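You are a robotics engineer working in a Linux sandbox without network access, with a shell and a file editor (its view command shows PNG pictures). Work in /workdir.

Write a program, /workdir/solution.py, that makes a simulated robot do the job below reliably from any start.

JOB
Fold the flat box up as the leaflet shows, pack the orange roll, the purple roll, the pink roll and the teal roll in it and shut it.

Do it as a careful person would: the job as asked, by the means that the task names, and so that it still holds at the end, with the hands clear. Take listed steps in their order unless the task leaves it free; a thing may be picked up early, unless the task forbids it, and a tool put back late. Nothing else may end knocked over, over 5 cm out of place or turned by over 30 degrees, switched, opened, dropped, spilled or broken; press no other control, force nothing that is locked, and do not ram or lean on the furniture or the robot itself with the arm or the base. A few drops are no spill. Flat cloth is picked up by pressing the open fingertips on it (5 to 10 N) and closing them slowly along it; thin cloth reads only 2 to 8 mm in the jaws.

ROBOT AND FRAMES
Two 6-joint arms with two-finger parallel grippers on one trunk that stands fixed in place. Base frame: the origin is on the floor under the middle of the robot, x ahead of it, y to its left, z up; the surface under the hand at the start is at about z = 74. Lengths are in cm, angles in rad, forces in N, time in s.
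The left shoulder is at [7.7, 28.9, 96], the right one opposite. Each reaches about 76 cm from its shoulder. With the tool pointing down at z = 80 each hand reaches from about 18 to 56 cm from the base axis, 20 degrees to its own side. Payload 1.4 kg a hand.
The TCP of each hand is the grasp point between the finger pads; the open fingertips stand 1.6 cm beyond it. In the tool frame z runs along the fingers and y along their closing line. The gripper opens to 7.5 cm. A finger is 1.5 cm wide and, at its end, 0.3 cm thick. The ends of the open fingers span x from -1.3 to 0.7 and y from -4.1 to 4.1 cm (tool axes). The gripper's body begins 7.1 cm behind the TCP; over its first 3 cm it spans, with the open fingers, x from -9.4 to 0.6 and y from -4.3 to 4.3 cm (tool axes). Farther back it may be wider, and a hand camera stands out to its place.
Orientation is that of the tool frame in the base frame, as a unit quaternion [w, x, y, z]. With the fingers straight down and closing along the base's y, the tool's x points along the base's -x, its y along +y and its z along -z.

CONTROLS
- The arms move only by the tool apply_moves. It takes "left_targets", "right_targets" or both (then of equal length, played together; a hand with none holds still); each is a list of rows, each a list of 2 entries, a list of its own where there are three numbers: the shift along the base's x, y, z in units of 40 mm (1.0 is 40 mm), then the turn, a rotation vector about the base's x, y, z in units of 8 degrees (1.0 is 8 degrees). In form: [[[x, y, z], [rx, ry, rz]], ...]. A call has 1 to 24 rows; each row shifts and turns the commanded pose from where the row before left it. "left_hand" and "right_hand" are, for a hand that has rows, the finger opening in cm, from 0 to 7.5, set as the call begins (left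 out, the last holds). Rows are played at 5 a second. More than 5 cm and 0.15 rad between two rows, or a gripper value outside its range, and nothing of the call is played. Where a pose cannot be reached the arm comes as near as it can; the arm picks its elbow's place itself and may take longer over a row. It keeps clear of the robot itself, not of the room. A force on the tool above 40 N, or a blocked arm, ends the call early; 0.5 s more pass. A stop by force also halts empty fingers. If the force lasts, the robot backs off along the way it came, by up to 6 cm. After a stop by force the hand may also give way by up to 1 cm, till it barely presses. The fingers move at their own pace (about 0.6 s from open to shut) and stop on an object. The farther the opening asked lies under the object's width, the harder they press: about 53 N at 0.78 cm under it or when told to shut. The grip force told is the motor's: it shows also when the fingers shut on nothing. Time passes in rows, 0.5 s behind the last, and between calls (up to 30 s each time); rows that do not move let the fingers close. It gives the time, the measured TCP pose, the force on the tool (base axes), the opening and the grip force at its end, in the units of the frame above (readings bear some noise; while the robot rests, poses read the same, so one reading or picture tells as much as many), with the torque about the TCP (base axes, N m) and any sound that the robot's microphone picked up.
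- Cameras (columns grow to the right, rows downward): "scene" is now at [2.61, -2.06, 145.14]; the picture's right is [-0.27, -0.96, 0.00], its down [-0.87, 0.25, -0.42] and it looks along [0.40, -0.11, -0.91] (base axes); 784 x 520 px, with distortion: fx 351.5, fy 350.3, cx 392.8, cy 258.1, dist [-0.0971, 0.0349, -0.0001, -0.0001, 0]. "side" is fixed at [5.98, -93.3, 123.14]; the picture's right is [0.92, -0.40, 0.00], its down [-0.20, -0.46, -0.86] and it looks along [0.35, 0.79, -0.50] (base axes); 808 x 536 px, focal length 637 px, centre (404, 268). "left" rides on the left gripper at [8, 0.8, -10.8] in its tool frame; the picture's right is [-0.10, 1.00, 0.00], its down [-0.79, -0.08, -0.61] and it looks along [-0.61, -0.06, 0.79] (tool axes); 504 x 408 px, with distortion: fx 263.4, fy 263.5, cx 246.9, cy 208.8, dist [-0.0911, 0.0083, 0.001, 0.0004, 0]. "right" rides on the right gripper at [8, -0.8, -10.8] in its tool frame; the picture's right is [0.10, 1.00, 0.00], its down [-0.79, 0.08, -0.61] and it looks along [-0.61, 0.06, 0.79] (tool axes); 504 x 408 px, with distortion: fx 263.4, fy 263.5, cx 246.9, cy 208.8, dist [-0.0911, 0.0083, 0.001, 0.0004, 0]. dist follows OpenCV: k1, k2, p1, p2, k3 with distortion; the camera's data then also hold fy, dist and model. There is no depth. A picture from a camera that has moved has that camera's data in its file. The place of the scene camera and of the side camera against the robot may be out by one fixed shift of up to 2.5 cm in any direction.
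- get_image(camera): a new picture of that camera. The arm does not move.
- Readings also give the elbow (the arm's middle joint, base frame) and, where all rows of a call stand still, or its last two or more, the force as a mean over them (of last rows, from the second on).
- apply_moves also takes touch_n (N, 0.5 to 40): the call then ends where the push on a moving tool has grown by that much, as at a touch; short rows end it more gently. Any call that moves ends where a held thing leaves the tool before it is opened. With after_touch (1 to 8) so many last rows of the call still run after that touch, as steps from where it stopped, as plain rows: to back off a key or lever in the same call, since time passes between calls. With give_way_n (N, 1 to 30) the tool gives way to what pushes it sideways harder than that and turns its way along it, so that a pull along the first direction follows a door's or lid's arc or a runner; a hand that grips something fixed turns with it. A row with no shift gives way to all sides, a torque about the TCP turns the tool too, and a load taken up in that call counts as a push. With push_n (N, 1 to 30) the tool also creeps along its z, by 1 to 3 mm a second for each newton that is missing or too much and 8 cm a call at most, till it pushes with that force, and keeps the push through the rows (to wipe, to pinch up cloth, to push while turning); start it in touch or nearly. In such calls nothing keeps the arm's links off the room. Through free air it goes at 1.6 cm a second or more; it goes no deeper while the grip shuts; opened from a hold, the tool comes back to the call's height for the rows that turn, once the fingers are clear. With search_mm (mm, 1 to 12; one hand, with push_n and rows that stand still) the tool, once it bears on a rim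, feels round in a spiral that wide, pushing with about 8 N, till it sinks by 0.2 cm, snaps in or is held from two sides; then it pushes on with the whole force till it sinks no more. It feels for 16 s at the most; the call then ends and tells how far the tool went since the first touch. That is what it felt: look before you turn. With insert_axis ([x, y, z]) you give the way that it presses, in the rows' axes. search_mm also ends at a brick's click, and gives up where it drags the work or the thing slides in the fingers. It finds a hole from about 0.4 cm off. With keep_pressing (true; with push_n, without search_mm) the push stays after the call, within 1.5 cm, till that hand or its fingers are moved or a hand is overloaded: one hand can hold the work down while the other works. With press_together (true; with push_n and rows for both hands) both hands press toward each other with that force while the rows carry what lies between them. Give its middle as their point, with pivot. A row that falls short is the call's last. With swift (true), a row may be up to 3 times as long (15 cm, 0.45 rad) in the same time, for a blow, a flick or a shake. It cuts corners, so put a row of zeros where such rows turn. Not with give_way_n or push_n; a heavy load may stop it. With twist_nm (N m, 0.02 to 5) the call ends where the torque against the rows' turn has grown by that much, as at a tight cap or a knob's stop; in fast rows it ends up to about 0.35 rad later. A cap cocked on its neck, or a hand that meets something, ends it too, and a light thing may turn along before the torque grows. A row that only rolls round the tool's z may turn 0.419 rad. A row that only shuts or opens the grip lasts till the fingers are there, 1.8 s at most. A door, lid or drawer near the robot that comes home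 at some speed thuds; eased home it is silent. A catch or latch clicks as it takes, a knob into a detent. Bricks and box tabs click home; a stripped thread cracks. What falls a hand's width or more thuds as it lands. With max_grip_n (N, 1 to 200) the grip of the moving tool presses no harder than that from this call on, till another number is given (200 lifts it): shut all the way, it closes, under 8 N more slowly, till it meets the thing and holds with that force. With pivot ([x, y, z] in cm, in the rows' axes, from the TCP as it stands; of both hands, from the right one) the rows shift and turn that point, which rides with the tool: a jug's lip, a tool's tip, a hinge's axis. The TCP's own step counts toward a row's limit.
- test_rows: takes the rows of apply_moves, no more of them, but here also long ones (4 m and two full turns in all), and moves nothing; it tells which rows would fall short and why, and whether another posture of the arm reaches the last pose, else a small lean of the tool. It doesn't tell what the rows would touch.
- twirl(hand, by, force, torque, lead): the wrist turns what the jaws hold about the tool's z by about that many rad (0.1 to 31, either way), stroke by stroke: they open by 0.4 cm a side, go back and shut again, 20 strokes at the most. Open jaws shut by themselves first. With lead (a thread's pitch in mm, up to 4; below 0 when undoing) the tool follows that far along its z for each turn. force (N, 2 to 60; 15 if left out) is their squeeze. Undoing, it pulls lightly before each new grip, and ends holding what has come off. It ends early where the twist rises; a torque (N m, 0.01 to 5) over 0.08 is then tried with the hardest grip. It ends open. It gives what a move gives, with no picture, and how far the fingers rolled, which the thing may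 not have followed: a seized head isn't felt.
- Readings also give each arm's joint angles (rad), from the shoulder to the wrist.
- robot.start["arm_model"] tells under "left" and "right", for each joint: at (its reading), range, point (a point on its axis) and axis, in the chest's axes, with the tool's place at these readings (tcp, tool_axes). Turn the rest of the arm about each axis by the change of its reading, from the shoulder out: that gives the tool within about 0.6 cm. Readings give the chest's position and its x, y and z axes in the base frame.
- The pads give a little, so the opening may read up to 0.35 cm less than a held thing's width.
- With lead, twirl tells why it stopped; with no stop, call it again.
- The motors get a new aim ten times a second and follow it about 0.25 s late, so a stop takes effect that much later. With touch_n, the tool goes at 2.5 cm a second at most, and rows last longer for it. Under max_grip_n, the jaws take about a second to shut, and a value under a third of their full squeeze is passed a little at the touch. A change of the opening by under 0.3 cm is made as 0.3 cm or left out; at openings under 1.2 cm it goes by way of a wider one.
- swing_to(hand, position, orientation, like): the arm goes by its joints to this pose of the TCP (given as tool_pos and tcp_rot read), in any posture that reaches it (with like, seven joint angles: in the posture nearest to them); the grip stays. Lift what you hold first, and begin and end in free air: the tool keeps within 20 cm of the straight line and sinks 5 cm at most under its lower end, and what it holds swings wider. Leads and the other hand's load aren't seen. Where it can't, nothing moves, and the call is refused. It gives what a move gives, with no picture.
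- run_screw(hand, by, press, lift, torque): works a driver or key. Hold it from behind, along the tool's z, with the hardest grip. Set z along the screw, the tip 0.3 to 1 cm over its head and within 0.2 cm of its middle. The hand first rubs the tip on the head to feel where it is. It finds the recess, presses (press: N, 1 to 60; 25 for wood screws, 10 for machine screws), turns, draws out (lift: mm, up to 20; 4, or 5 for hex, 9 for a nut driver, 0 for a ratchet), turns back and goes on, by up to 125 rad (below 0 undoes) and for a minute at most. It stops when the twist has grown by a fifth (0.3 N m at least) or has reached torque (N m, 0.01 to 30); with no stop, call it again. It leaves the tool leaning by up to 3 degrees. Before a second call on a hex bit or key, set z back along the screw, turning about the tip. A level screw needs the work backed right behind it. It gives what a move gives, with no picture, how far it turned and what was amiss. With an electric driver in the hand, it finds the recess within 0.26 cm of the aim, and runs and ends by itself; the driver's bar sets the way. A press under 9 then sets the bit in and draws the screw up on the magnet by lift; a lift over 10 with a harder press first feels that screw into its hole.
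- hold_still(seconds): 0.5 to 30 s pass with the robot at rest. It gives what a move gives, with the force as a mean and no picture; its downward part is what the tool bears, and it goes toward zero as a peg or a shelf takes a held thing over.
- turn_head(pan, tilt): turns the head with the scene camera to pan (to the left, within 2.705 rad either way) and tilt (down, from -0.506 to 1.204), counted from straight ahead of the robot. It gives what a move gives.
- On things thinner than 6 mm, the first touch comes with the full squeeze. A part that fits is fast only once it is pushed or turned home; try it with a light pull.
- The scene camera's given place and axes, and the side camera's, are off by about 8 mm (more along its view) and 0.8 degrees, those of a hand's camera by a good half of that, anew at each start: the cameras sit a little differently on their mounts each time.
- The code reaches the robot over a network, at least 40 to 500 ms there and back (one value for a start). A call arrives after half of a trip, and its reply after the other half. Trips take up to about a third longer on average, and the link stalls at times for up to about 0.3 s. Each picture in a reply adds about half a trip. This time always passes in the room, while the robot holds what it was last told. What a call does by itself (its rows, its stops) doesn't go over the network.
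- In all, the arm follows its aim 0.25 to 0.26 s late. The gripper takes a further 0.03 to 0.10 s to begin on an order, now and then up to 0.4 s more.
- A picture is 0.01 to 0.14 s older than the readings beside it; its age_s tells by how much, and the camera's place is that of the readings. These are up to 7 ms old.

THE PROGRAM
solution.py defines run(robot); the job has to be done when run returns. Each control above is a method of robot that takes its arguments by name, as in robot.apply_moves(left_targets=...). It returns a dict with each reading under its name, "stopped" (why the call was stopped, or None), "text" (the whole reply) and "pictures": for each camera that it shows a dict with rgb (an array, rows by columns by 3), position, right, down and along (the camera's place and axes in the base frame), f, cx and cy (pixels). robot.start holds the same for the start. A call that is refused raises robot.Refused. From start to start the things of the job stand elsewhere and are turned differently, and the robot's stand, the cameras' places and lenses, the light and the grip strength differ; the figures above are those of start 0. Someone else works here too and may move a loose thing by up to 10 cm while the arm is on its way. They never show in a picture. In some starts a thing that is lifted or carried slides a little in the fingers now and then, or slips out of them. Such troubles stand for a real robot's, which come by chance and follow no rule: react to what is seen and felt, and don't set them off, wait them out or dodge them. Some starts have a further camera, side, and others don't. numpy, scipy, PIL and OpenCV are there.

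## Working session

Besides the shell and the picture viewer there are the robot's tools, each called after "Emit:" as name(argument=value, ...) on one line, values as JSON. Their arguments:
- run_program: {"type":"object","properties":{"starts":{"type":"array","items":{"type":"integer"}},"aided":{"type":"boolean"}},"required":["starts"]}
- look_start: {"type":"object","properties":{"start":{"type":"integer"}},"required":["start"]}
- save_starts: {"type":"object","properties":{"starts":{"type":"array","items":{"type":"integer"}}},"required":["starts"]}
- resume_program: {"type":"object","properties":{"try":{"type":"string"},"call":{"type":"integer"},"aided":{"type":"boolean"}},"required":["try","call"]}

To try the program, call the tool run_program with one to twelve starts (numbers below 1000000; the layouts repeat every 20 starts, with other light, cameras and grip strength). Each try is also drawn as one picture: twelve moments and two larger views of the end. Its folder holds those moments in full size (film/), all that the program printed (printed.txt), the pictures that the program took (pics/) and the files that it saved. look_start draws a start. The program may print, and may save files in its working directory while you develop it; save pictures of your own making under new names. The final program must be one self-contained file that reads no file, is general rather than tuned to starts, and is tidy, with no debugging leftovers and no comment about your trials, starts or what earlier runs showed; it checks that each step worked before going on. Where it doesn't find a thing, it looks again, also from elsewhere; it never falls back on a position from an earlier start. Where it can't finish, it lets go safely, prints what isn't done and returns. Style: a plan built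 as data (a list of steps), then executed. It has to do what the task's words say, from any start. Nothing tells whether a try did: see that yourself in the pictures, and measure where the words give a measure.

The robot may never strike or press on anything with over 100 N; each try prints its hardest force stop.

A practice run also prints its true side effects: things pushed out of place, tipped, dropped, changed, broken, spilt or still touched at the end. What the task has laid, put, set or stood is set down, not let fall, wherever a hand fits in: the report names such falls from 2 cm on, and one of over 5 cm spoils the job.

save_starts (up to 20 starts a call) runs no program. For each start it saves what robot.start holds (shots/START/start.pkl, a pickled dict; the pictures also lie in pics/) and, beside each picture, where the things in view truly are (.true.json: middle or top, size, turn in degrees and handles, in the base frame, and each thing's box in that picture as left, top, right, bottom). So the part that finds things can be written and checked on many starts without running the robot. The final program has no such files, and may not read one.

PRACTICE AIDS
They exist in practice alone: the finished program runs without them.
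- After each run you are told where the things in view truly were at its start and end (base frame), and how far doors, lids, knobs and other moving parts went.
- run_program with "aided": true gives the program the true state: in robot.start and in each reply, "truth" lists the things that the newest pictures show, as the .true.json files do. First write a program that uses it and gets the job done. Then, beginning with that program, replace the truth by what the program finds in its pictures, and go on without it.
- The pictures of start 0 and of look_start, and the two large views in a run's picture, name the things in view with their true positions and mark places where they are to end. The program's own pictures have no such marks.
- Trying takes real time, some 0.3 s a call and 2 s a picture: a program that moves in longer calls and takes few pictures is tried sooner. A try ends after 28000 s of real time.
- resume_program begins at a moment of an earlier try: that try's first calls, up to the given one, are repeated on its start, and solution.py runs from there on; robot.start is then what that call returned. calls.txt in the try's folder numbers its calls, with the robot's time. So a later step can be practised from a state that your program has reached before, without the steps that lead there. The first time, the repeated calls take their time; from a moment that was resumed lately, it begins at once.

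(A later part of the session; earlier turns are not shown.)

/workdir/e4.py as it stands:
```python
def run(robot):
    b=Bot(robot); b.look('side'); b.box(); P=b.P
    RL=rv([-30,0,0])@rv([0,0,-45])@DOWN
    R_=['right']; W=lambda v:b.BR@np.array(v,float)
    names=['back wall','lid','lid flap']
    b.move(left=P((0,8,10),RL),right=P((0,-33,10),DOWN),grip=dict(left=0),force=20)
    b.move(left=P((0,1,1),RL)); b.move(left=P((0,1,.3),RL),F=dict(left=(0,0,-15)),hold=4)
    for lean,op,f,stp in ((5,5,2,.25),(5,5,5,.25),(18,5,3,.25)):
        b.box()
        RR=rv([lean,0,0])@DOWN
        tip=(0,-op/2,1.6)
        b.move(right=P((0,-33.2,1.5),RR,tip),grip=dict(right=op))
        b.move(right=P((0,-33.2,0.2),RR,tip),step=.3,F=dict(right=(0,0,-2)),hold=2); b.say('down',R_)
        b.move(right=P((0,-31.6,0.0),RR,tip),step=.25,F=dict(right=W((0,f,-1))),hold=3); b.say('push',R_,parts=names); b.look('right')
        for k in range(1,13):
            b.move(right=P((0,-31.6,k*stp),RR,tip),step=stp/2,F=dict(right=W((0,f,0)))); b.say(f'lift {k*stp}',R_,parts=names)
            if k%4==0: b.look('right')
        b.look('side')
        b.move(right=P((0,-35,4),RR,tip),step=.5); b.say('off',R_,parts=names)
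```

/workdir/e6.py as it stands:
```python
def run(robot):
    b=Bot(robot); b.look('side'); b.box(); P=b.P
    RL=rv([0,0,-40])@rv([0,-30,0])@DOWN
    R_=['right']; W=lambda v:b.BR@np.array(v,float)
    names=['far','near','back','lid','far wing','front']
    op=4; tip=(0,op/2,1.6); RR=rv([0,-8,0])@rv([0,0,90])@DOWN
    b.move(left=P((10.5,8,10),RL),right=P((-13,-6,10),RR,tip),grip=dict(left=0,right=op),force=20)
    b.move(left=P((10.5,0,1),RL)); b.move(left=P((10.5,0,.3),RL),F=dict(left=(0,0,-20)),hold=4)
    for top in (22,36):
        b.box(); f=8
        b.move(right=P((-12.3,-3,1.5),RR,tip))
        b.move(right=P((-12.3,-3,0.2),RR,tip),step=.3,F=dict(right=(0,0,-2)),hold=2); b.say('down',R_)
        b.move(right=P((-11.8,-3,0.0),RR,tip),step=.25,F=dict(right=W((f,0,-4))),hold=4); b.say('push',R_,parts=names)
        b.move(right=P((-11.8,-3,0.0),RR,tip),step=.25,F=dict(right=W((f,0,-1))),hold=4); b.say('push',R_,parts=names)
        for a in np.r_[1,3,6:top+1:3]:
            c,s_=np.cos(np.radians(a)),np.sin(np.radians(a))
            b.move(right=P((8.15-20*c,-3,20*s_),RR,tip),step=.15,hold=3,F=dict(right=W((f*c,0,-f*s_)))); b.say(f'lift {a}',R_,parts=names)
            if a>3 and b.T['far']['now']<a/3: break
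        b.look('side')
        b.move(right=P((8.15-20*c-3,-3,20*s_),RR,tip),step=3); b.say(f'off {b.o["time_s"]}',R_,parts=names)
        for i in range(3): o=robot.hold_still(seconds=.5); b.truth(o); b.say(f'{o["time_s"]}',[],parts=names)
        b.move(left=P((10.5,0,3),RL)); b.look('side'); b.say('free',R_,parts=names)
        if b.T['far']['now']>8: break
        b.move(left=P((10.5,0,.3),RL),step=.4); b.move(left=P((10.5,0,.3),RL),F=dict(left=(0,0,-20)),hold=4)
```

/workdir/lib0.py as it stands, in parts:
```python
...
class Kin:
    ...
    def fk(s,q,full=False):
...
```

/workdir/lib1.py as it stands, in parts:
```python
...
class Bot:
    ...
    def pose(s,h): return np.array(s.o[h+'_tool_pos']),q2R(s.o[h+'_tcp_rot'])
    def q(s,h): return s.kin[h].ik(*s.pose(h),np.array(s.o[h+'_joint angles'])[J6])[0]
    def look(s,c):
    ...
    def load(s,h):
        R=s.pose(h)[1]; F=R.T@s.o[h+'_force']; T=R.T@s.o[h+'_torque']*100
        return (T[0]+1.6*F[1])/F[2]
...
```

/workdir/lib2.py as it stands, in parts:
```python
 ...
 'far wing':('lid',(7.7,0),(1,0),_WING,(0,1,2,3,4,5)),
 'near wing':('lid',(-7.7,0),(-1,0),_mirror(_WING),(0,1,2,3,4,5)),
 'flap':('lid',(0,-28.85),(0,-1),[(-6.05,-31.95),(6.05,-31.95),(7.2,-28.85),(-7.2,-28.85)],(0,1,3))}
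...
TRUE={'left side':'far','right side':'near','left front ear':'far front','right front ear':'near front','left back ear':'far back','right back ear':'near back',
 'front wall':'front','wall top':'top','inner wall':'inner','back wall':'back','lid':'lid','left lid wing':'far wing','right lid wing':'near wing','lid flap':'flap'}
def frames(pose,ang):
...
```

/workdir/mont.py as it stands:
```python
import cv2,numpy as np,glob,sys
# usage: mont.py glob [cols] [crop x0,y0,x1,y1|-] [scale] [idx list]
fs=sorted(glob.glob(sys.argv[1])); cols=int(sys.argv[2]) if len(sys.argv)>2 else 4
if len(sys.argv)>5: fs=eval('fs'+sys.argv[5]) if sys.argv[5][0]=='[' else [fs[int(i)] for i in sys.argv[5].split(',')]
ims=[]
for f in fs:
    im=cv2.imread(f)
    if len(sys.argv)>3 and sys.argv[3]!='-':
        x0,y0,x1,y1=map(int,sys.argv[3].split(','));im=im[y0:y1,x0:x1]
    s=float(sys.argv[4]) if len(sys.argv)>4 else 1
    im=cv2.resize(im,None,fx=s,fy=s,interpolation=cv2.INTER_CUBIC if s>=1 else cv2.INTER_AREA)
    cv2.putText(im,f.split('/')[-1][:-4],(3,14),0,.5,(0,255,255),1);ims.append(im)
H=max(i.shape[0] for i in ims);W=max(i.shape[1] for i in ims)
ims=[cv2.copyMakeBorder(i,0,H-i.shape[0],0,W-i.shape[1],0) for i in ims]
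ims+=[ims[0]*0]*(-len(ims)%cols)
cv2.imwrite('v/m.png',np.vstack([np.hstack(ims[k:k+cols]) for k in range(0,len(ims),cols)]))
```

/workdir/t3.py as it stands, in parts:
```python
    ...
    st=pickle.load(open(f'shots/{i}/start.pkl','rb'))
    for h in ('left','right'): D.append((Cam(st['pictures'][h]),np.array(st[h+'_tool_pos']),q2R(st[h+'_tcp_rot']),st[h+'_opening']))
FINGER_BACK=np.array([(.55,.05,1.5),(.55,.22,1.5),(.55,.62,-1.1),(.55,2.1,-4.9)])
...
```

```bash
cd /workdir
cat > t6.py <<'E'
from lib0 import *
np.set_printoptions(precision=3,suppress=True,linewidth=170)
for i in (0,18):
  st=pickle.load(open(f'shots/{i}/start.pkl','rb'))
  for h in ('left','right'):
    k=Kin(st,h); q=np.array([0,0,np.pi/2,0,np.pi/2,0]); p,R,J,P=k.fk(q,True)
    print(h,p,R.ravel()); 
    if i==0: print(np.c_[P,J[3:].T,k.rng])
    print(st['chest position'],st['chest axes'])
import glob
for i in range(20):
    T={}
    for f in glob.glob(f'shots/{i}/pics/*.true.json'):
        for t in json.load(open(f))['things']: T[t['name']]=t
    print(i,[(n[:9],T[n]['centre'],T[n]['yaw']) for n in ('flat box','label roll tray','box leaflet') if n in T],[n for n in T if not any(w in n for w in ('flat box','roll','leaflet'))])
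print(T.get('box leaflet'))
E
python3 t6.py
```

```text
left [ 56.53   29.987 123.987] [ 0.  0.  1.  0.  1. -0. -1.  0.  0.]
[[  6.002  30.008  91.89    0.      0.     -1.     -2.583   3.019]
 [  7.996  30.005  95.98    0.      1.      0.     -1.536   2.059]
 [  8.     30.01  122.386   0.      1.      0.      0.035   3.054]
 [ 32.498  29.997 128.387   0.      1.      0.     -1.536   1.536]
 [ 39.903  29.997 132.337  -0.      0.      1.      0.035   3.107]
 [ 43.428  29.998 128.385  -1.      0.     -0.     -2.059   2.059]]
[-0.01, 0.01, 95.98] [[1.0, -0.0004, 0.0], [0.0004, 1.0, 0.0], [0.0, 0.0, 1.0]]
right [ 56.503 -30.013 123.983] [-0.  0.  1. -0.  1. -0. -1. -0. -0.]
[[  5.978 -29.992  91.89    0.      0.      1.     -2.583   3.019]
 [  7.983 -29.988  95.98    0.      1.      0.     -1.536   2.059]
 [  7.976 -29.992 122.379   0.      1.      0.      0.035   3.054]
 [ 32.479 -30.004 128.377   0.      1.      0.     -1.536   1.536]
 [ 39.879 -30.012 132.329  -0.      0.     -1.      0.035   3.107]
 [ 43.409 -30.007 128.382   1.     -0.     -0.     -2.059   2.059]]
[-0.01, 0.01, 95.98] [[1.0, -0.0004, 0.0], [0.0004, 1.0, 0.0], [0.0, 0.0, 1.0]]
left [ 56.557  29.958 124.   ] [ 0.  0.  1. -0.  1. -0. -1. -0.  0.]
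[0.01, -0.02, 96.0] [[1.0, -0.0004, 0.0], [0.0004, 1.0, 0.0], [0.0, 0.0, 1.0]]
right [ 56.528 -30.042 124.   ] [-0.  0.  1.  0.  1. -0. -1.  0. -0.]
[0.01, -0.02, 96.0] [[1.0, -0.0004, 0.0], [0.0004, 1.0, 0.0], [0.0, 0.0, 1.0]]
0 [('flat box', [30.7, -24.7, 74.1], -175.0), ('label rol', [40.0, 7.5, 74.6], -90.0)] []
1 [('flat box', [42.7, -26.0, 74.1], 174.0)] ['door lever']
2 [('flat box', [27.7, -13.9, 74.1], -166.0), ('label rol', [35.5, 15.1, 74.6], -94.0)] []
3 [('flat box', [50.1, -17.1, 74.1], 174.0), ('label rol', [45.0, 22.5, 74.6], -90.0)] []
4 [('flat box', [32.6, -15.0, 74.1], -157.0), ('label rol', [35.2, 15.8, 74.6], -91.0)] []
5 [('flat box', [32.9, -13.7, 74.1], 164.0), ('label rol', [34.5, 17.4, 74.6], -86.0)] []
6 [('flat box', [32.9, -22.8, 74.1], -164.0), ('label rol', [35.3, 8.6, 74.6], -93.0)] []
7 [('flat box', [26.1, -20.5, 74.1], -171.0), ('label rol', [30.3, 15.6, 74.6], -96.0)] []
8 [('flat box', [42.6, -22.8, 74.1], -175.0)] ['door lever']
9 [('flat box', [43.9, -13.4, 74.1], -170.0), ('label rol', [45.3, 19.9, 74.6], -97.0)] []
10 [('flat box', [32.1, -17.1, 74.1], -167.0), ('label rol', [35.0, 12.5, 74.6], -90.0)] []
11 [('flat box', [40.1, -27.1, 74.1], -180.0), ('label rol', [45.0, 4.2, 74.6], -94.0)] []
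12 [('flat box', [36.2, -30.8, 74.1], -175.0), ('label rol', [40.2, 8.5, 74.6], -94.0)] []
13 [('flat box', [35.3, -24.7, 74.1], 177.0)] ['door lever']
14 [('flat box', [35.2, -19.3, 74.1], 147.0), ('label rol', [35.2, 9.4, 74.6], -96.0)] []
15 [('flat box', [34.8, -27.0, 74.1], 144.0), ('label rol', [35.3, 8.2, 74.6], -91.0)] []
16 [('flat box', [33.8, -32.7, 74.1], -175.0)] ['door lever']
17 [('flat box', [43.0, -21.0, 74.1], -173.0)] ['door lever']
18 [('flat box', [39.5, -10.4, 74.1], 173.0), ('label rol', [39.8, 18.4, 74.6], -91.0)] []
19 [('flat box', [33.9, -22.4, 74.1], -162.0), ('label rol', [40.2, 8.3, 74.6], -90.0)] []
None
```

```bash
cd /workdir; python3 mont.py 'runs/022*/pics/*_side.png' 2 150,0,700,420 1.3 1,3,7,9
```

```text
(no output)
```

View /workdir/v/m.png

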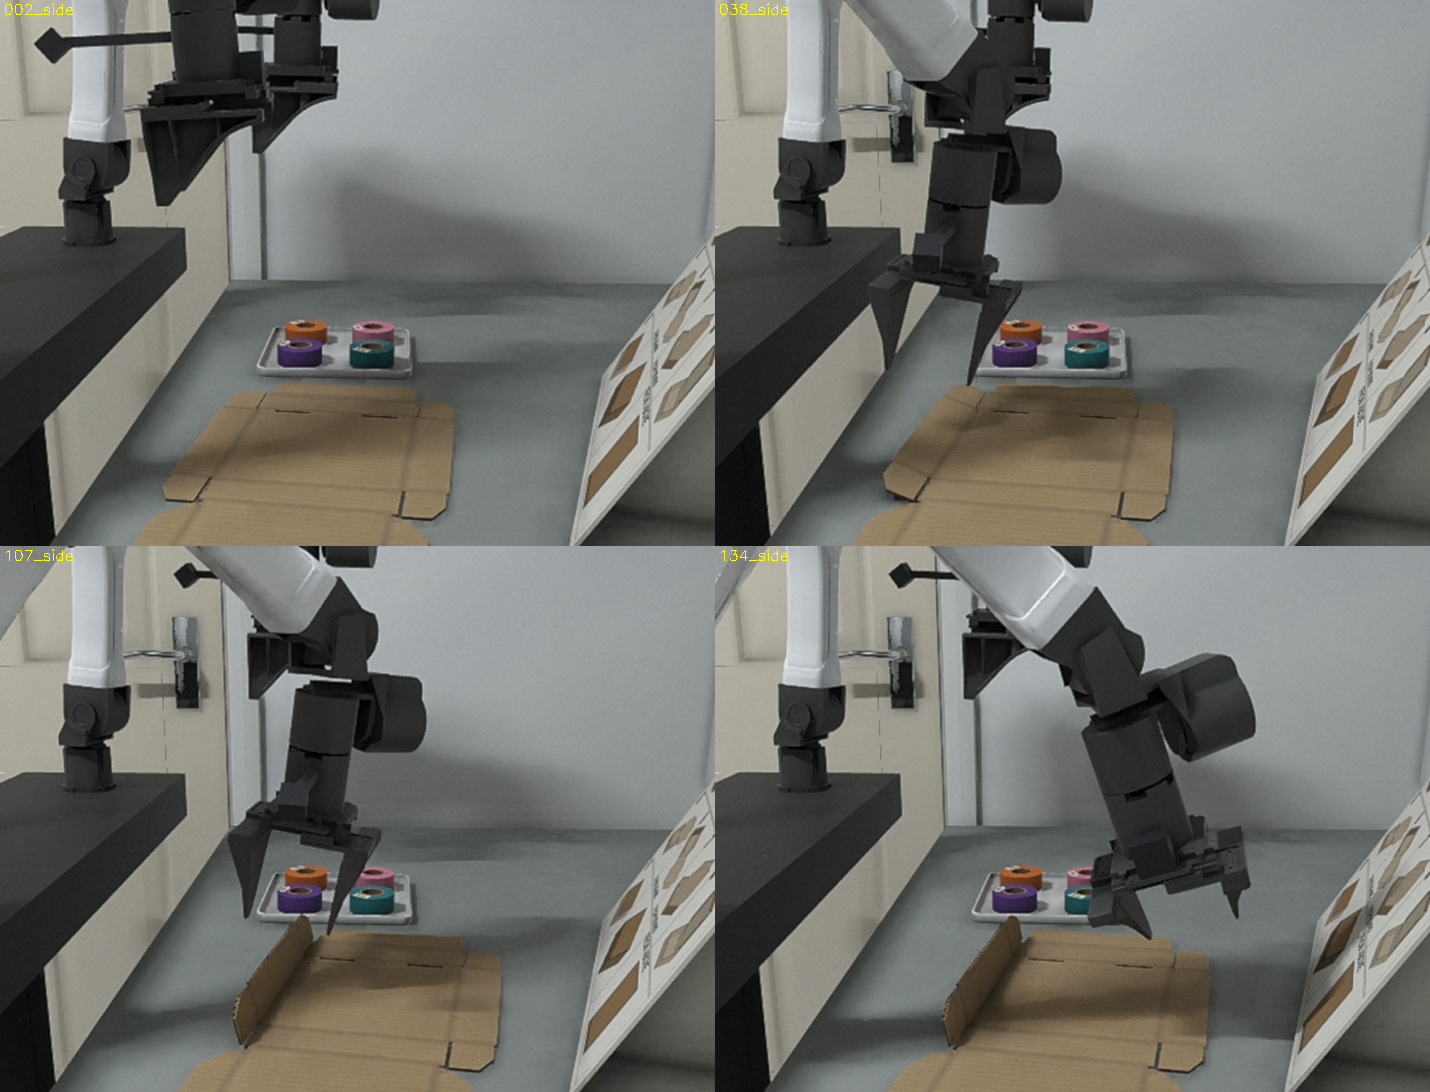

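```bash
mkdir -p /workdir/src; cd /workdir/src; cat > a_geom.py <<'E'
import cv2
import numpy as np
from scipy.spatial.transform import Rotation

# ---------------------------------------------------------------- geometry
# Lengths are in cm. Hinge angles and leans are in degrees, joint angles in radians.

TABLE = 74.0
X, Y, UP = np.eye(3)
HANDS = ("left", "right")


class Failed(Exception):
    """A step did not work."""


def vec(*values):
    return np.array(values, float)


def unit(v):
    return v / (np.linalg.norm(v, axis=-1, keepdims=True) + 1e-12)


def sin(degrees):
    return np.sin(np.radians(degrees))


def cos(degrees):
    return np.cos(np.radians(degrees))


def turn(axis, degrees):
    return cv2.Rodrigues(np.asarray(axis, float) * np.radians(degrees))[0]


def rotation_vector(R):
    return Rotation.from_matrix(R).as_rotvec()


def about(k, radians):
    """Rotations about base axis k, for an array of angles."""
    i, j = (k + 1) % 3, (k + 2) % 3
    R = np.zeros(np.shape(radians) + (3, 3))
    R[..., k, k] = 1
    R[..., i, i] = R[..., j, j] = np.cos(radians)
    R[..., j, i] = np.sin(radians)
    R[..., i, j] = -R[..., j, i]
    return R


def between(a, b, t):
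    """The pose a share t of the way from pose a to pose b."""
    return a[0] + (b[0] - a[0]) * t, cv2.Rodrigues(rotation_vector(b[1] @ a[1].T) * t)[0] @ a[1]


# ---------------------------------------------------------------- the arms' shape

SHOULDER, UPPER_ARM, FOREARM, WRIST = vec(2, 0, 0), vec(0, 0, 26.4), vec(24.5, 0, 6), vec(7.4, 0, 0)
WRIST_TO_TCP = vec(4.4, 0, 16.63)
TOOL_AT_ZERO = np.array([[0, 0, 1.0], [0, 1, 0], [-1, 0, 0]])
LOWEST = vec(-2.58, -1.536, -1.536, -1.536, -1.536, -2.059)
HIGHEST = vec(2.58, 2.059, 1.483, 1.536, 1.536, 2.059)
TIP = 1.6
WIDE = 7.4

# Balls (x, y, z, radius; tool axes) that cover a finger, counted from its pad, and the rest of the hand.
FINGER_BALLS = np.array([(x, y, z, r) for xs, y, z, r in (
    ((0,), .2, 1.0, .8), ((-.3, -1.6), .3, -.3, 1.0), ((-.4, -2.1, -3.5), .5, -2.0, 1.25),
    ((-.6, -3, -5.2), .9, -3.9, 1.5), ((-.7, -3.2, -5.7, -8), 1.2, -5.9, 1.7)) for x in xs])
HAND_BALLS = np.array([(x, y, -8.3, 2.4) for x in (-1.4, -4.4, -7.4) for y in (-2.4, 2.4)]
                      + [(-4.4, 0, z, 3.3) for z in (-10.5, -13.5, -16.5)]
                      + [(1, 0, -11, 1.2), (3.5, 0, -11, 1.2), (6, 0, -11, 1.2), (8.8, 0, -11.8, 2.2)])


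class Linkage:
    """Kinematics of one arm. Joints are counted from the pose with the upper arm up and the hand ahead."""

    def __init__(self, base):
        self.base = base

    def frames(self, q):
        """Joint places, joint axes and the tool's pose."""
        yaw = about(2, q[..., 0])
        upper, fore, pitch = (yaw @ about(1, q[..., 1:n].sum(-1)) for n in (2, 3, 4))
        R = pitch @ about(2, q[..., 4]) @ about(0, q[..., 5]) @ TOOL_AT_ZERO
        shoulder = self.base + yaw @ SHOULDER
        elbow = shoulder + upper @ UPPER_ARM
        bend = elbow + fore @ FOREARM
        wrist = bend + pitch @ WRIST
        places = np.stack([self.base + 0 * wrist, shoulder, elbow, bend, wrist, wrist], -2)
        axes = np.stack([yaw[..., 2], yaw[..., 1], yaw[..., 1], yaw[..., 1], pitch[..., 2], R[..., 2]], -2)
        return places, axes, wrist + R @ WRIST_TO_TCP, R

    def pose(self, q):
        return self.frames(q)[2:]

    def jacobian(self, q, point=None):
        places, axes, p, _ = self.frames(q)
        return np.vstack([np.cross(axes, (p if point is None else point) - places).T, axes.T])

    def joints(self, p, R):
        """The joints for a pose; NaN beyond the arm's length."""
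        w = p - R @ WRIST_TO_TCP - self.base
        yaw = np.arctan2(w[..., 1], w[..., 0])
        M = about(2, -yaw) @ R @ TOOL_AT_ZERO.T
        pitch = np.arctan2(-M[..., 2, 0], M[..., 0, 0])
        out = np.hypot(w[..., 0], w[..., 1]) - SHOULDER[0] - WRIST[0] * np.cos(pitch)
        up = w[..., 2] + WRIST[0] * np.sin(pitch)
        a, b = UPPER_ARM[2], np.linalg.norm(FOREARM)
        c = (out ** 2 + up ** 2 - a * a - b * b) / (2 * a * b)
        bend = np.arccos(np.where(np.abs(c) < 1, c, np.nan))
        shoulder = np.arctan2(out, up) - np.arctan2(b * np.sin(bend), a + b * np.cos(bend))
        elbow = bend - np.arctan2(FOREARM[0], FOREARM[2])
        return np.stack([yaw, shoulder, elbow, pitch - shoulder - elbow,
                         np.arcsin(np.clip(M[..., 1, 0], -1, 1)), np.arctan2(-M[..., 1, 2], M[..., 1, 1])], -1)

    def balls(self, q, opening):
        """Centres and radii of balls that cover the arm: the fingers first, the camera last."""
        places, axes, p, R = self.frames(q)
        shoulder, elbow, bend, wrist = (places[..., k, :] for k in (1, 2, 3, 4))
        crook = elbow + about(2, q[..., 0]) @ about(1, q[..., 1] + q[..., 2]) @ vec(3, 0, 5.5)
        links = [shoulder + (elbow - shoulder) * t for t in (.3, .55, .8, 1)]
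        links += [crook + (bend - crook) * t for t in (0, .25, .5, .75, 1)] + [wrist + 4.5 * axes[..., 4, :]]
        finger = FINGER_BALLS + [0, opening / 2, 0, 0]
        hand = np.vstack([finger, finger * [1, -1, 1, 1], HAND_BALLS])
        on_hand = p[..., None, :] + hand[:, :3] @ np.swapaxes(R, -1, -2)
        n = 2 * len(finger)
        centres = np.concatenate([on_hand[..., :n, :], np.stack(links, -2), on_hand[..., n:, :]], -2)
        return centres, np.r_[hand[:n, 3], np.full(len(links), 4.2), hand[n:, 3]]


# ---------------------------------------------------------------- the box's shape
# Box axes: the origin is in the middle of the base, on the table; y points to the front wall,
# x to the side that is called far.

HALF = 0.15


def mirrored(outline):
    return [(-x, y) for x, y in outline[::-1]]


SIDE = [(8.15, -8.3), (12.07, -8.3), (12.07, 8.3), (8.15, 8.3)]
FRONT_EAR = [(8.42, 8.3), (11.9, 8.3), (11.9, 11.45), (10.95, 13.3), (8.42, 13.3)]
BACK_EAR = [(8.42, -12.9), (10.95, -12.9), (11.9, -11.1), (11.9, -8.3), (8.42, -8.3)]
WING = [(7.7, -28.25), (10.8, -27.05), (10.8, -16.5), (10.3, -15.4), (9.4, -14.3), (8.5, -13.6), (7.7, -13.25)]
SLOTS = [[(x, 7.85), (x + 3.6, 7.85), (x + 3.6, 8.2), (x, 8.2)] for x in (-6.3, 2.7)]

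# Each panel on the flat blank: its parent, the middle of its crease, the way it points from there,
# its outline (counter-clockwise) and which sides of that outline are cut edges.
PANELS = {
    "base": (None, None, None, [(-8.15, -8.66), (8.15, -8.66), (8.15, 8.67), (-8.15, 8.67)], ()),
    "far side": ("base", (8.15, 0), X, SIDE, (1,)),
    "near side": ("base", (-8.15, 0), -X, mirrored(SIDE), (1,)),
    "far front ear": ("far side", (10.15, 8.3), Y, FRONT_EAR, (1, 2, 3, 4)),
    "near front ear": ("near side", (-10.15, 8.3), Y, mirrored(FRONT_EAR), (0, 1, 2, 4)),
    "far back ear": ("far side", (10.15, -8.3), -Y, BACK_EAR, (0, 1, 2, 4)),
    "near back ear": ("near side", (-10.15, -8.3), -Y, mirrored(BACK_EAR), (1, 2, 3, 4)),
    "front wall": ("base", (0, 8.67), Y, [(-8.2, 8.67), (8.2, 8.67), (8.2, 12.56), (-8.2, 12.56)], (1, 3)),
    "wall top": ("front wall", (0, 12.56), Y, [(-7.85, 12.56), (7.85, 12.56), (7.85, 13.24), (-7.85, 13.24)], (1, 3)),
    "inner wall": ("wall top", (0, 13.24), Y, [(-7.85, 13.24), (7.85, 13.24), (7.55, 16.95), (-7.55, 16.95)], (1, 2, 3)),
    "back wall": ("base", (0, -8.66), -Y, [(-8.15, -12.58), (8.15, -12.58), (8.15, -8.66), (-8.15, -8.66)], (1, 3)),
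    "lid": ("back wall", (0, -12.58), -Y, [(-7.7, -28.85), (7.7, -28.85), (7.7, -12.58), (-7.7, -12.58)], ()),
    "far wing": ("lid", (7.7, -21.5), X, WING, (0, 1, 2, 3, 4, 5)),
    "near wing": ("lid", (-7.7, -21.5), -X, mirrored(WING), (0, 1, 2, 3, 4, 5)),
    "flap": ("lid", (0, -28.85), -Y, [(-6.05, -31.95), (6.05, -31.95), (7.2, -28.85), (-7.2, -28.85)], (0, 1, 3)),
}
NAMES = list(PANELS)


def family(name):
    """A panel and all that hang on it."""
    return [name] + [n for child in NAMES if PANELS[child][0] == name for n in family(child)]


def panel_planes():
    """Each panel as the planes (normal, offset) round it: its two faces, then its sides."""
    planes = np.zeros((len(NAMES), 9, 4))
    planes[:] = (0, 0, 1, HALF)
    planes[:, 1] = (0, 0, -1, HALF)
    for k, name in enumerate(NAMES):
        outline = np.array(PANELS[name][3])
        along = unit(np.roll(outline, -1, 0) - outline)
        normal = np.c_[along[:, 1], -along[:, 0]]
        planes[k, 2:2 + len(outline)] = np.c_[normal, np.zeros(len(outline)), (normal * outline).sum(1)]
    return planes


def edge_points(step=0.4):
    """Points on both rims of all cut edges, with their tangents and their panels' numbers."""
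    edges = [(k, PANELS[n][3], i) for k, n in enumerate(NAMES) for i in PANELS[n][4]]
    edges += [(0, slot[::-1], i) for slot in SLOTS for i in (0, 2)]
    points, tangents, owners = [], [], []
    for k, outline, i in edges:
        a, b = vec(*outline[i], 0), vec(*outline[(i + 1) % len(outline)], 0)
        length = np.linalg.norm(b - a)
        count = max(1, int((length - .4) / step))
        for t in (np.arange(count) + .5) / count * (length - .4) + .2:
            for z in (HALF, -HALF):
                points.append(a + unit(b - a) * t + UP * z)
                tangents.append(unit(b - a))
                owners.append(k)
    return np.array(points), np.array(tangents), np.array(owners)


PLANES = panel_planes()
EDGE_POINTS, EDGE_TANGENTS, EDGE_OWNERS = edge_points()


class Box:
    """Where the box lies (x, y, heading) and how far each crease is folded."""

    def __init__(self, place, angles=None):
        self.place = np.array(place, float)
        self.angles = dict(angles or {name: 0.0 for name in NAMES[1:]})
        self.R = turn(UP, self.place[2])
        self.origin = vec(*self.place[:2], TABLE)
        frames = {"base": (self.R, self.origin + UP * HALF)}
        for name in NAMES[1:]:
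            parent, crease, way = PANELS[name][:3]
            R, shift = frames[parent]
            Q, crease = turn(np.cross(way, UP), self.angles[name]), vec(*crease, 0)
            frames[name] = R @ Q, shift + R @ (crease - Q @ crease)
        self.turns, self.shifts = (np.array([frames[n][i] for n in NAMES]) for i in (0, 1))

    def folded(self, changes):
        return Box(self.place, {**self.angles, **changes})

    def at(self, point):
        """A point in box axes, in the base frame."""
        return self.origin + np.asarray(point, float) @ self.R.T

    def on(self, name, point):
        """A point of a panel, given as on the flat blank, in the base frame."""
        k = NAMES.index(name)
        return self.shifts[k] + np.asarray(point, float) @ self.turns[k].T

    def crease(self, name):
        """The middle and the axis of a panel's crease."""
        _, middle, way = PANELS[name][:3]
        return self.on(name, vec(*middle, 0)), self.turns[NAMES.index(name)] @ np.cross(way, UP)

    def planes(self):
        normals = PLANES[..., :3] @ self.turns.transpose(0, 2, 1)
        return normals, PLANES[..., 3] + (normals * self.shifts[:, None]).sum(-1)

    def distance(self, points):
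        """About how far points are from the card."""
        normals, offsets = self.planes()
        out = (points @ normals.reshape(-1, 3).T).reshape(points.shape[:-1] + offsets.shape) - offsets
        return np.hypot(np.maximum(out[..., :2].max(-1), 0), np.maximum(out[..., 2:].max(-1), 0)).min(-1)

    def cast(self, eye, rays):
        """What rays meet (0 nothing, 1 a cut edge, 2 a face of the card) and how far away."""
        normals, offsets = self.planes()
        slope = (rays @ normals.reshape(-1, 3).T).reshape((-1,) + offsets.shape) + 1e-12
        t = (offsets - normals @ eye) / slope
        entry = np.where(slope < 0, t, -np.inf)
        depth = entry.max(-1)
        depth[(depth > np.where(slope > 0, t, np.inf).min(-1)) | (depth < 0)] = np.inf
        rows, first = np.arange(len(rays)), depth.argmin(1)
        depth, plane = depth[rows, first], entry[rows, first].argmax(1)
        kind = np.where(np.isinf(depth), 0, np.where(plane < 2, 2, 1))
        spot = (eye + rays * np.where(kind > 0, depth, 0)[:, None] - self.origin) @ self.R
        for slot in SLOTS:
            kind[(first == 0) & ((spot[:, :2] > slot[0]) & (spot[:, :2] < slot[2])).all(1)] = 1
        return kind, depth
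E
cat > b_vision.py <<'E'


# ---------------------------------------------------------------- pictures

def sample(image, pixels):
    """The image's values at pixels, which have two leading axes."""
    pixels = np.asarray(pixels, np.float32)
    return cv2.remap(image, pixels[..., 0], pixels[..., 1], cv2.INTER_LINEAR, borderMode=cv2.BORDER_REPLICATE)


class View:
    """A picture with its camera. Balls stand for the arms in it."""

    def __init__(self, picture):
        self.rgb = np.asarray(picture["rgb"])
        self.eye = np.array(picture["position"], float)
        self.R = Rotation.from_matrix(np.array([picture[k] for k in ("right", "down", "along")]).T).as_matrix()
        self.focal = vec(picture["f"], picture.get("fy", picture["f"]))
        self.centre = vec(picture["cx"], picture["cy"])
        self.lens = np.array(picture.get("dist", [0] * 5), float)
        self.size = np.array(self.rgb.shape[1::-1])
        self.balls = np.zeros((0, 3)), np.zeros(0)
        smooth = cv2.GaussianBlur(self.rgb.astype(np.float32), (0, 0), .7)
        self.brown, self.light = smooth[..., 0] - smooth[..., 2], smooth.mean(-1)

    def shift(self, change):
        self.eye = self.eye + change[:3]
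        self.R = cv2.Rodrigues(np.array(change[3:6]))[0] @ self.R

    def project(self, points):
        q = (points - self.eye) @ self.R
        u = q[..., :2] / np.maximum(q[..., 2:], 1e-3)
        u = u * np.minimum(1, 1.7 / (np.linalg.norm(u, axis=-1, keepdims=True) + 1e-9))
        r = (u * u).sum(-1, keepdims=True)
        k1, k2, p1, p2, k3 = self.lens
        tilt = vec(p2, p1)
        return (u * (1 + r * (k1 + r * (k2 + r * k3)) + 2 * (u @ tilt)[..., None]) + r * tilt) * self.focal + self.centre

    def on_plane(self, pixels, z):
        K = np.array([[self.focal[0], 0, self.centre[0]], [0, self.focal[1], self.centre[1]], [0, 0, 1]])
        u = cv2.undistortPointsIter(np.array(pixels, float).reshape(-1, 1, 2), K, self.lens, None, None, (3, 30, 1e-7))
        rays = np.c_[u[:, 0], np.ones(len(u))] @ self.R.T
        return self.eye + rays * ((z - self.eye[2]) / rays[:, 2:])

    def sees(self, points, border=5):
        """Whether points are in the picture and not behind an arm."""
        pixels = self.project(points)
        rays, centres = unit(points - self.eye), self.balls[0] - self.eye
        along = rays @ centres.T
        hidden = ((centres ** 2).sum(1) - along ** 2 < self.balls[1] ** 2) & (along > 0)
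        hidden &= along - self.balls[1] < np.linalg.norm(points - self.eye, axis=1)[:, None]
        return (pixels > border).all(1) & (pixels < self.size - border - 1).all(1) & ~hidden.any(1)


# The outline of a finger as its camera sees it: x, distance beyond the pad, z (tool axes).
FINGER_BACK = np.array([(.55, .07, 1.56), (.55, .28, 1.56), (.55, .75, -1.1), (.55, 2.34, -4.9)])
FINGER_PAD = np.array([(.3, .07, 1.8), (-.7, .07, 1.73), (-1.4, .07, 1.07), (-4.2, .07, -3.07)])


def mount_shift(view, pose, opening):
    """How far a hand camera sits off its told place (tool axes), found from the fingers' outline."""
    points, tangents = [], []
    for side in (-1, 1):
        for line, way in ((FINGER_BACK, 1), (FINGER_PAD, -1)):
            line = (line + [0, opening / 2, 0]) * [1, side, 1]
            for a, b in zip(line, line[1:]):
                count = int(np.clip(np.linalg.norm(b - a) * 6, 2, 14))
                points += [a + (b - a) * (i + .5) / count for i in range(count)]
                tangents += [unit(b - a) * way * side] * count
    p, R = pose
    points, tangents = np.array(points) @ R.T + p, np.array(tangents) @ R.T
    normals = unit(view.project(points + .05 * tangents) - view.project(points))[:, ::-1] * [1, -1]
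    light = np.log(view.light + 40)
    best = np.zeros(3)
    for step, count, width in ((.17, 10, 3), (.05, 4, 1.5), (.02, 3, 1.2)):
        shifts = best + np.stack(np.meshgrid(*[np.arange(-count, count + 1) * step] * 3), -1).reshape(-1, 3)
        pixels = view.project(points - (shifts @ R.T)[:, None])
        rise = sample(light, pixels + normals * width) - sample(light, pixels - normals * width)
        best = shifts[np.clip(rise, -.2, .4).mean(1).argmax()]
    return best


def card_edges(view, box, names=NAMES):
    """Points where the card's brown should end in the picture, the pixel ways out of it, and their panels."""
    pick = np.isin(EDGE_OWNERS, [NAMES.index(n) for n in names])
    owners = EDGE_OWNERS[pick]
    points = np.einsum("nij,nj->ni", box.turns[owners], EDGE_POINTS[pick]) + box.shifts[owners]
    tangents = np.einsum("nij,nj->ni", box.turns[owners], EDGE_TANGENTS[pick])
    seen = view.sees(points)
    points, tangents, owners = points[seen], tangents[seen], owners[seen]
    depth = np.linalg.norm(points - view.eye, axis=1)
    across = unit(np.cross(tangents, points - view.eye)) * (depth / view.focal[0])[:, None]
    kinds, depths = box.cast(view.eye, unit(np.concatenate([points + k * across for k in (-1.6, -.3, .3, 1.6)]) - view.eye))
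    face, depths = (kinds == 2).reshape(4, -1), depths.reshape(4, -1)
    good = (face[0] == face[1]) & (face[2] == face[3]) & (face[1] != face[2]) & (depths[1:3].min(0) > depth - .5)
    across *= np.where(face[0], 1, -1)[:, None]
    along = unit(view.project(points + .05 * tangents) - view.project(points))
    normals = along[:, ::-1] * [1, -1]
    normals *= np.sign(((view.project(points + across) - view.project(points)) * normals).sum(1))[:, None]
    return points[good], normals[good], owners[good]


def brown_drop(view, pixels, normals, width=1.5):
    """How sharply the brown ends at pixels; about 0.3 at a clear edge."""
    inside, outside = pixels - normals * width, pixels + normals * width
    return (sample(view.brown, inside) - sample(view.brown, outside)) / (sample(view.light, inside) + 15)


def edge_offsets(view, points, normals, reach):
    """How many pixels from each point the brown really ends, and whether it does."""
    steps = np.arange(-reach, reach + .1, .5)
    pixels = view.project(points)[:, None] + normals[:, None] * steps[:, None]
    drop = brown_drop(view, pixels, normals[:, None])
    best = (np.minimum(drop, .25) + .2 * drop - .08 * (steps / reach) ** 2).argmax(1)
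    weight = np.exp(-.5 * ((steps - steps[best, None]) / 1.2) ** 2) * np.maximum(drop, 1e-3) ** 3
    return (weight * steps).sum(1) / weight.sum(1), drop[np.arange(len(best)), best] > .07


def edge_score(view, box, names, slack=1.5):
    """Evidence for these panels' being as the box has them: edges found count for it, missing ones against."""
    points, normals, _ = card_edges(view, box, names)
    if not len(points):
        return 0.0
    pixels = view.project(points)[:, None] + normals[:, None] * vec(-slack, 0, slack)[:, None]
    drop = (brown_drop(view, pixels, normals[:, None]) * [.8, 1, .8]).max(1)
    return float((np.clip(drop, 0, .2) / .2 - .3).sum())


def fit_box(view, box, prior, creases=(), reaches=(14, 9, 5, 3, 3), names=NAMES):
    """Fit the box's place, the camera's pose and some creases to the card's edges.

    prior is the covariance of the place (3), the camera's shift and turn (6) and the creases.
    Gives the box, the change of those, its covariance, and how many edge points agree, of how many.
    """
    known = np.linalg.inv(prior)
    total, information, agree, points = np.zeros(len(prior)), known, 0, ()
    for reach in reaches:
        points, normals, owners = card_edges(view, box, names)
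        if len(points) < 8:
            break
        offsets, found = edge_offsets(view, points, normals, reach)
        motions = [X + 0 * points, Y + 0 * points, np.cross(UP, points - box.origin) * np.radians(1)]
        motions += [-axis + 0 * points for axis in np.eye(3)] + [-np.cross(axis, points - view.eye) for axis in np.eye(3)]
        for name in creases:
            middle, axis = box.crease(name)
            moved = np.isin(owners, [NAMES.index(n) for n in family(name)])
            motions.append(np.cross(axis, points - middle) * moved[:, None] * np.radians(1))
        J = ((view.project(points + 1e-4 * np.array(motions)) - view.project(points)) * normals).sum(-1).T / 1e-4
        change = np.zeros(len(prior))
        for scale in np.geomspace(reach, max(.7, reach / 6), 6):
            weight = found / (1 + ((offsets - J @ change) / scale) ** 2) ** 2 / (2.5 * scale) ** 2
            information = (J.T * weight) @ J + known
            change = np.linalg.solve(information, (J.T * weight) @ offsets - known @ total)
        total += change
        view.shift(change[3:9])
        box = Box(box.place + change[:3], {**box.angles, **{n: box.angles[n] + d for n, d in zip(creases, change[9:])}})
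        agree = int((found & (np.abs(offsets - J @ change) < 1.5)).sum())
    return box, total, np.linalg.inv(information), agree, len(points)
E
cd ..; cat > dv.py <<'E'
import pickle,glob,json,sys,time
for f in sorted(glob.glob('/workdir/src/[ab]_*.py')): exec(open(f).read())
np.set_printoptions(precision=2,suppress=True,linewidth=190)
def q2R(q): return Rotation.from_quat([q[1],q[2],q[3],q[0]]).as_matrix()
def draw(view,box,s=1.4):
    im=cv2.resize(view.rgb[:,:,::-1],None,fx=s,fy=s)
    P,N,O=card_edges(view,box)
    if len(P):
        off,ok=edge_offsets(view,P,N,3)
        for u,o,k in zip(view.project(P),off,ok): cv2.circle(im,tuple(int(v) for v in (u+.5)*s),1,(0,255,0) if k and abs(o)<1.5 else (0,0,255),-1)
    return im
def sheet(ims,cols=3,f='v/m.png'):
    H=max(i.shape[0] for i in ims);W=max(i.shape[1] for i in ims)
    ims=[cv2.copyMakeBorder(i,0,H-i.shape[0],0,W-i.shape[1],0) for i in ims]; ims+=[ims[0]*0]*(-len(ims)%cols)
    cv2.imwrite(f,np.vstack([np.hstack(ims[k:k+cols]) for k in range(0,len(ims),cols)]))
E
cat > t7.py <<'E'
exec(open('dv.py').read())
for i in (0,5,18):
  st=pickle.load(open(f'shots/{i}/start.pkl','rb'))
  for h,s in (('left',1),('right',-1)):
    L=Linkage(vec(6,30*s,96)); p=np.array(st[h+'_tool_pos']);R=q2R(st[h+'_tcp_rot']); q=L.joints(p,R)
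    print(q-[0,0,-np.pi/2,0,0,0],np.array(st[h+'_joint angles'])[[0,1,3,4,5,6]],np.abs(L.pose(q)[0]-p).max(),mount_shift(View(st['pictures'][h]),(p,R),7.5))
D=pickle.load(open('runs/024_start18/cal.pkl','rb')); ims=[]; L=Linkage(vec(6,-30,96))
for h,pic,(p,R),q,ff,op,T in D:
    v=View(pic); m=mount_shift(v,(p,R),op); v.eye+=R@m; cp,cR=R.T@(v.eye-p),R.T@v.R
    q=L.joints(p,R)+np.radians([1.25,-2.57,3.27,-4.27,-.83,1.16]); p,R=L.pose(q); v.eye=p+R@cp; v.R=R@cR
    c,r=L.balls(q,op); v.balls=c[:-4],r[:-4]
    b=Box([43.7,-10.8,-9],None).folded({'near side':70}); t=time.time()
    b,tot,cov,ag,n=fit_box(v,b,np.diag(vec(1,1,3,.3,.3,.3,.01,.01,.01,10)**2),['near side'])
    sc=[edge_score(v,b.folded({'near side':a}),family('near side')) for a in range(0,130,6)]
    print(m,b.place,round(b.angles['near side'],1),tot[3:6],np.degrees(tot[6:9]),ag,n,np.sqrt(np.diag(cov))[[0,1,2,9]],round(time.time()-t,2),np.round(sc).astype(int)); ims.append(draw(v,b,1))
sheet(ims)
E
python3 t7.py
```

```text
[-0.58  0.34  1.54  1.26  0.01 -0.57] [0.58 0.34 1.54 1.25 1.58 0.57] 1.4210854715202004e-14 [-0.25  0.15  0.64]
[0.42 0.07 1.58 1.48 0.01 0.41] [0.42 0.07 1.58 1.48 1.56 0.41] 7.105427357601002e-15 [ 0.02  0.2  -0.12]
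[-0.37  0.37  1.5   1.27 -0.01 -0.36] [0.37 0.37 1.5  1.26 1.56 0.36] 7.105427357601002e-15 [-0.12 -0.36 -0.58]
[0.62 0.41 1.45 1.28 0.01 0.61] [0.62 0.41 1.45 1.28 1.56 0.61] 1.4210854715202004e-14 [0.08 0.39 0.52]
[-0.23  0.16  1.59  1.39  0.01 -0.22] [0.23 0.16 1.59 1.39 1.58 0.22] 0.0 [-0.17 -0.29  0.46]
[0.74 0.23 1.56 1.35 0.01 0.72] [0.74 0.23 1.56 1.35 1.56 0.72] 1.7763568394002505e-15 [ 0.28 -0.44 -0.5 ]
[ 0.29 -0.51 -0.36] [ 44.01 -10.74  -9.6 ] 75.2 [-0.03 -0.01  0.01] [-0.17  0.11  0.03] 171 174 [0.32 0.33 0.58 1.38] 0.07 [-18 -18 -30 -29 -16 -16 -15 -15 -14 -13 -12 -10  29  36 -12 -14  12 -25 -26 -27 -26 -25]
[ 0.36 -0.44 -0.43] [ 43.83 -10.97  -9.69] 78.1 [-0.01  0.02 -0.  ] [-0.11 -0.02  0.03] 118 139 [0.39 0.31 0.59 2.83] 0.06 [-20 -20 -12 -12 -11  -9  -9  -8 -10 -11 -11 -11 -11  26 -17   5 -13 -16 -14 -16 -16 -21]
[ 0.32 -0.51 -0.45] [ 44.02 -10.73  -9.3 ] 74.6 [-0.03 -0.01 -0.38] [-0.59  0.15  0.  ] 147 169 [0.34 0.32 0.61 1.12] 0.06 [ -9  -9 -15 -13  -9  -9  -8  -8  -8  -7  -7  -5  16  16  -4  -7   4 -14 -13 -14 -12 -12]
[ 0.31 -0.46 -0.55] [ 44.04 -10.76  -9.72] 63.9 [-0.03 -0.   -0.35] [-0.34  0.34 -0.  ] 185 205 [0.32 0.32 0.58 1.01] 0.07 [-17 -18 -17 -14 -13 -13 -13 -13 -13 -13  -4  25 -10  10  -9 -13 -16 -15 -23 -24 -16   1]
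[ 0.35 -0.44 -0.52] [ 44.06 -10.78  -9.55] 63.3 [-0.03 -0.    0.04] [0.06 0.06 0.03] 215 224 [0.31 0.34 0.58 0.87] 0.07 [-18 -17 -16 -16 -16 -12 -13 -13 -12 -12   8  21 -11  17  -9 -13 -15 -14 -18 -25 -14   0]
[ 0.4  -0.42 -0.53] [ 44.07 -10.83  -9.71] 75.1 [-0.03  0.    0.24] [ 0.02 -0.09  0.03] 183 191 [0.34 0.32 0.63 1.54] 0.05 [-11 -14 -14  -8  -9  -7  -8  -8  -7  -7  -6  -5   4  10  -8   4 -14 -15 -17 -16 -16 -13]
```

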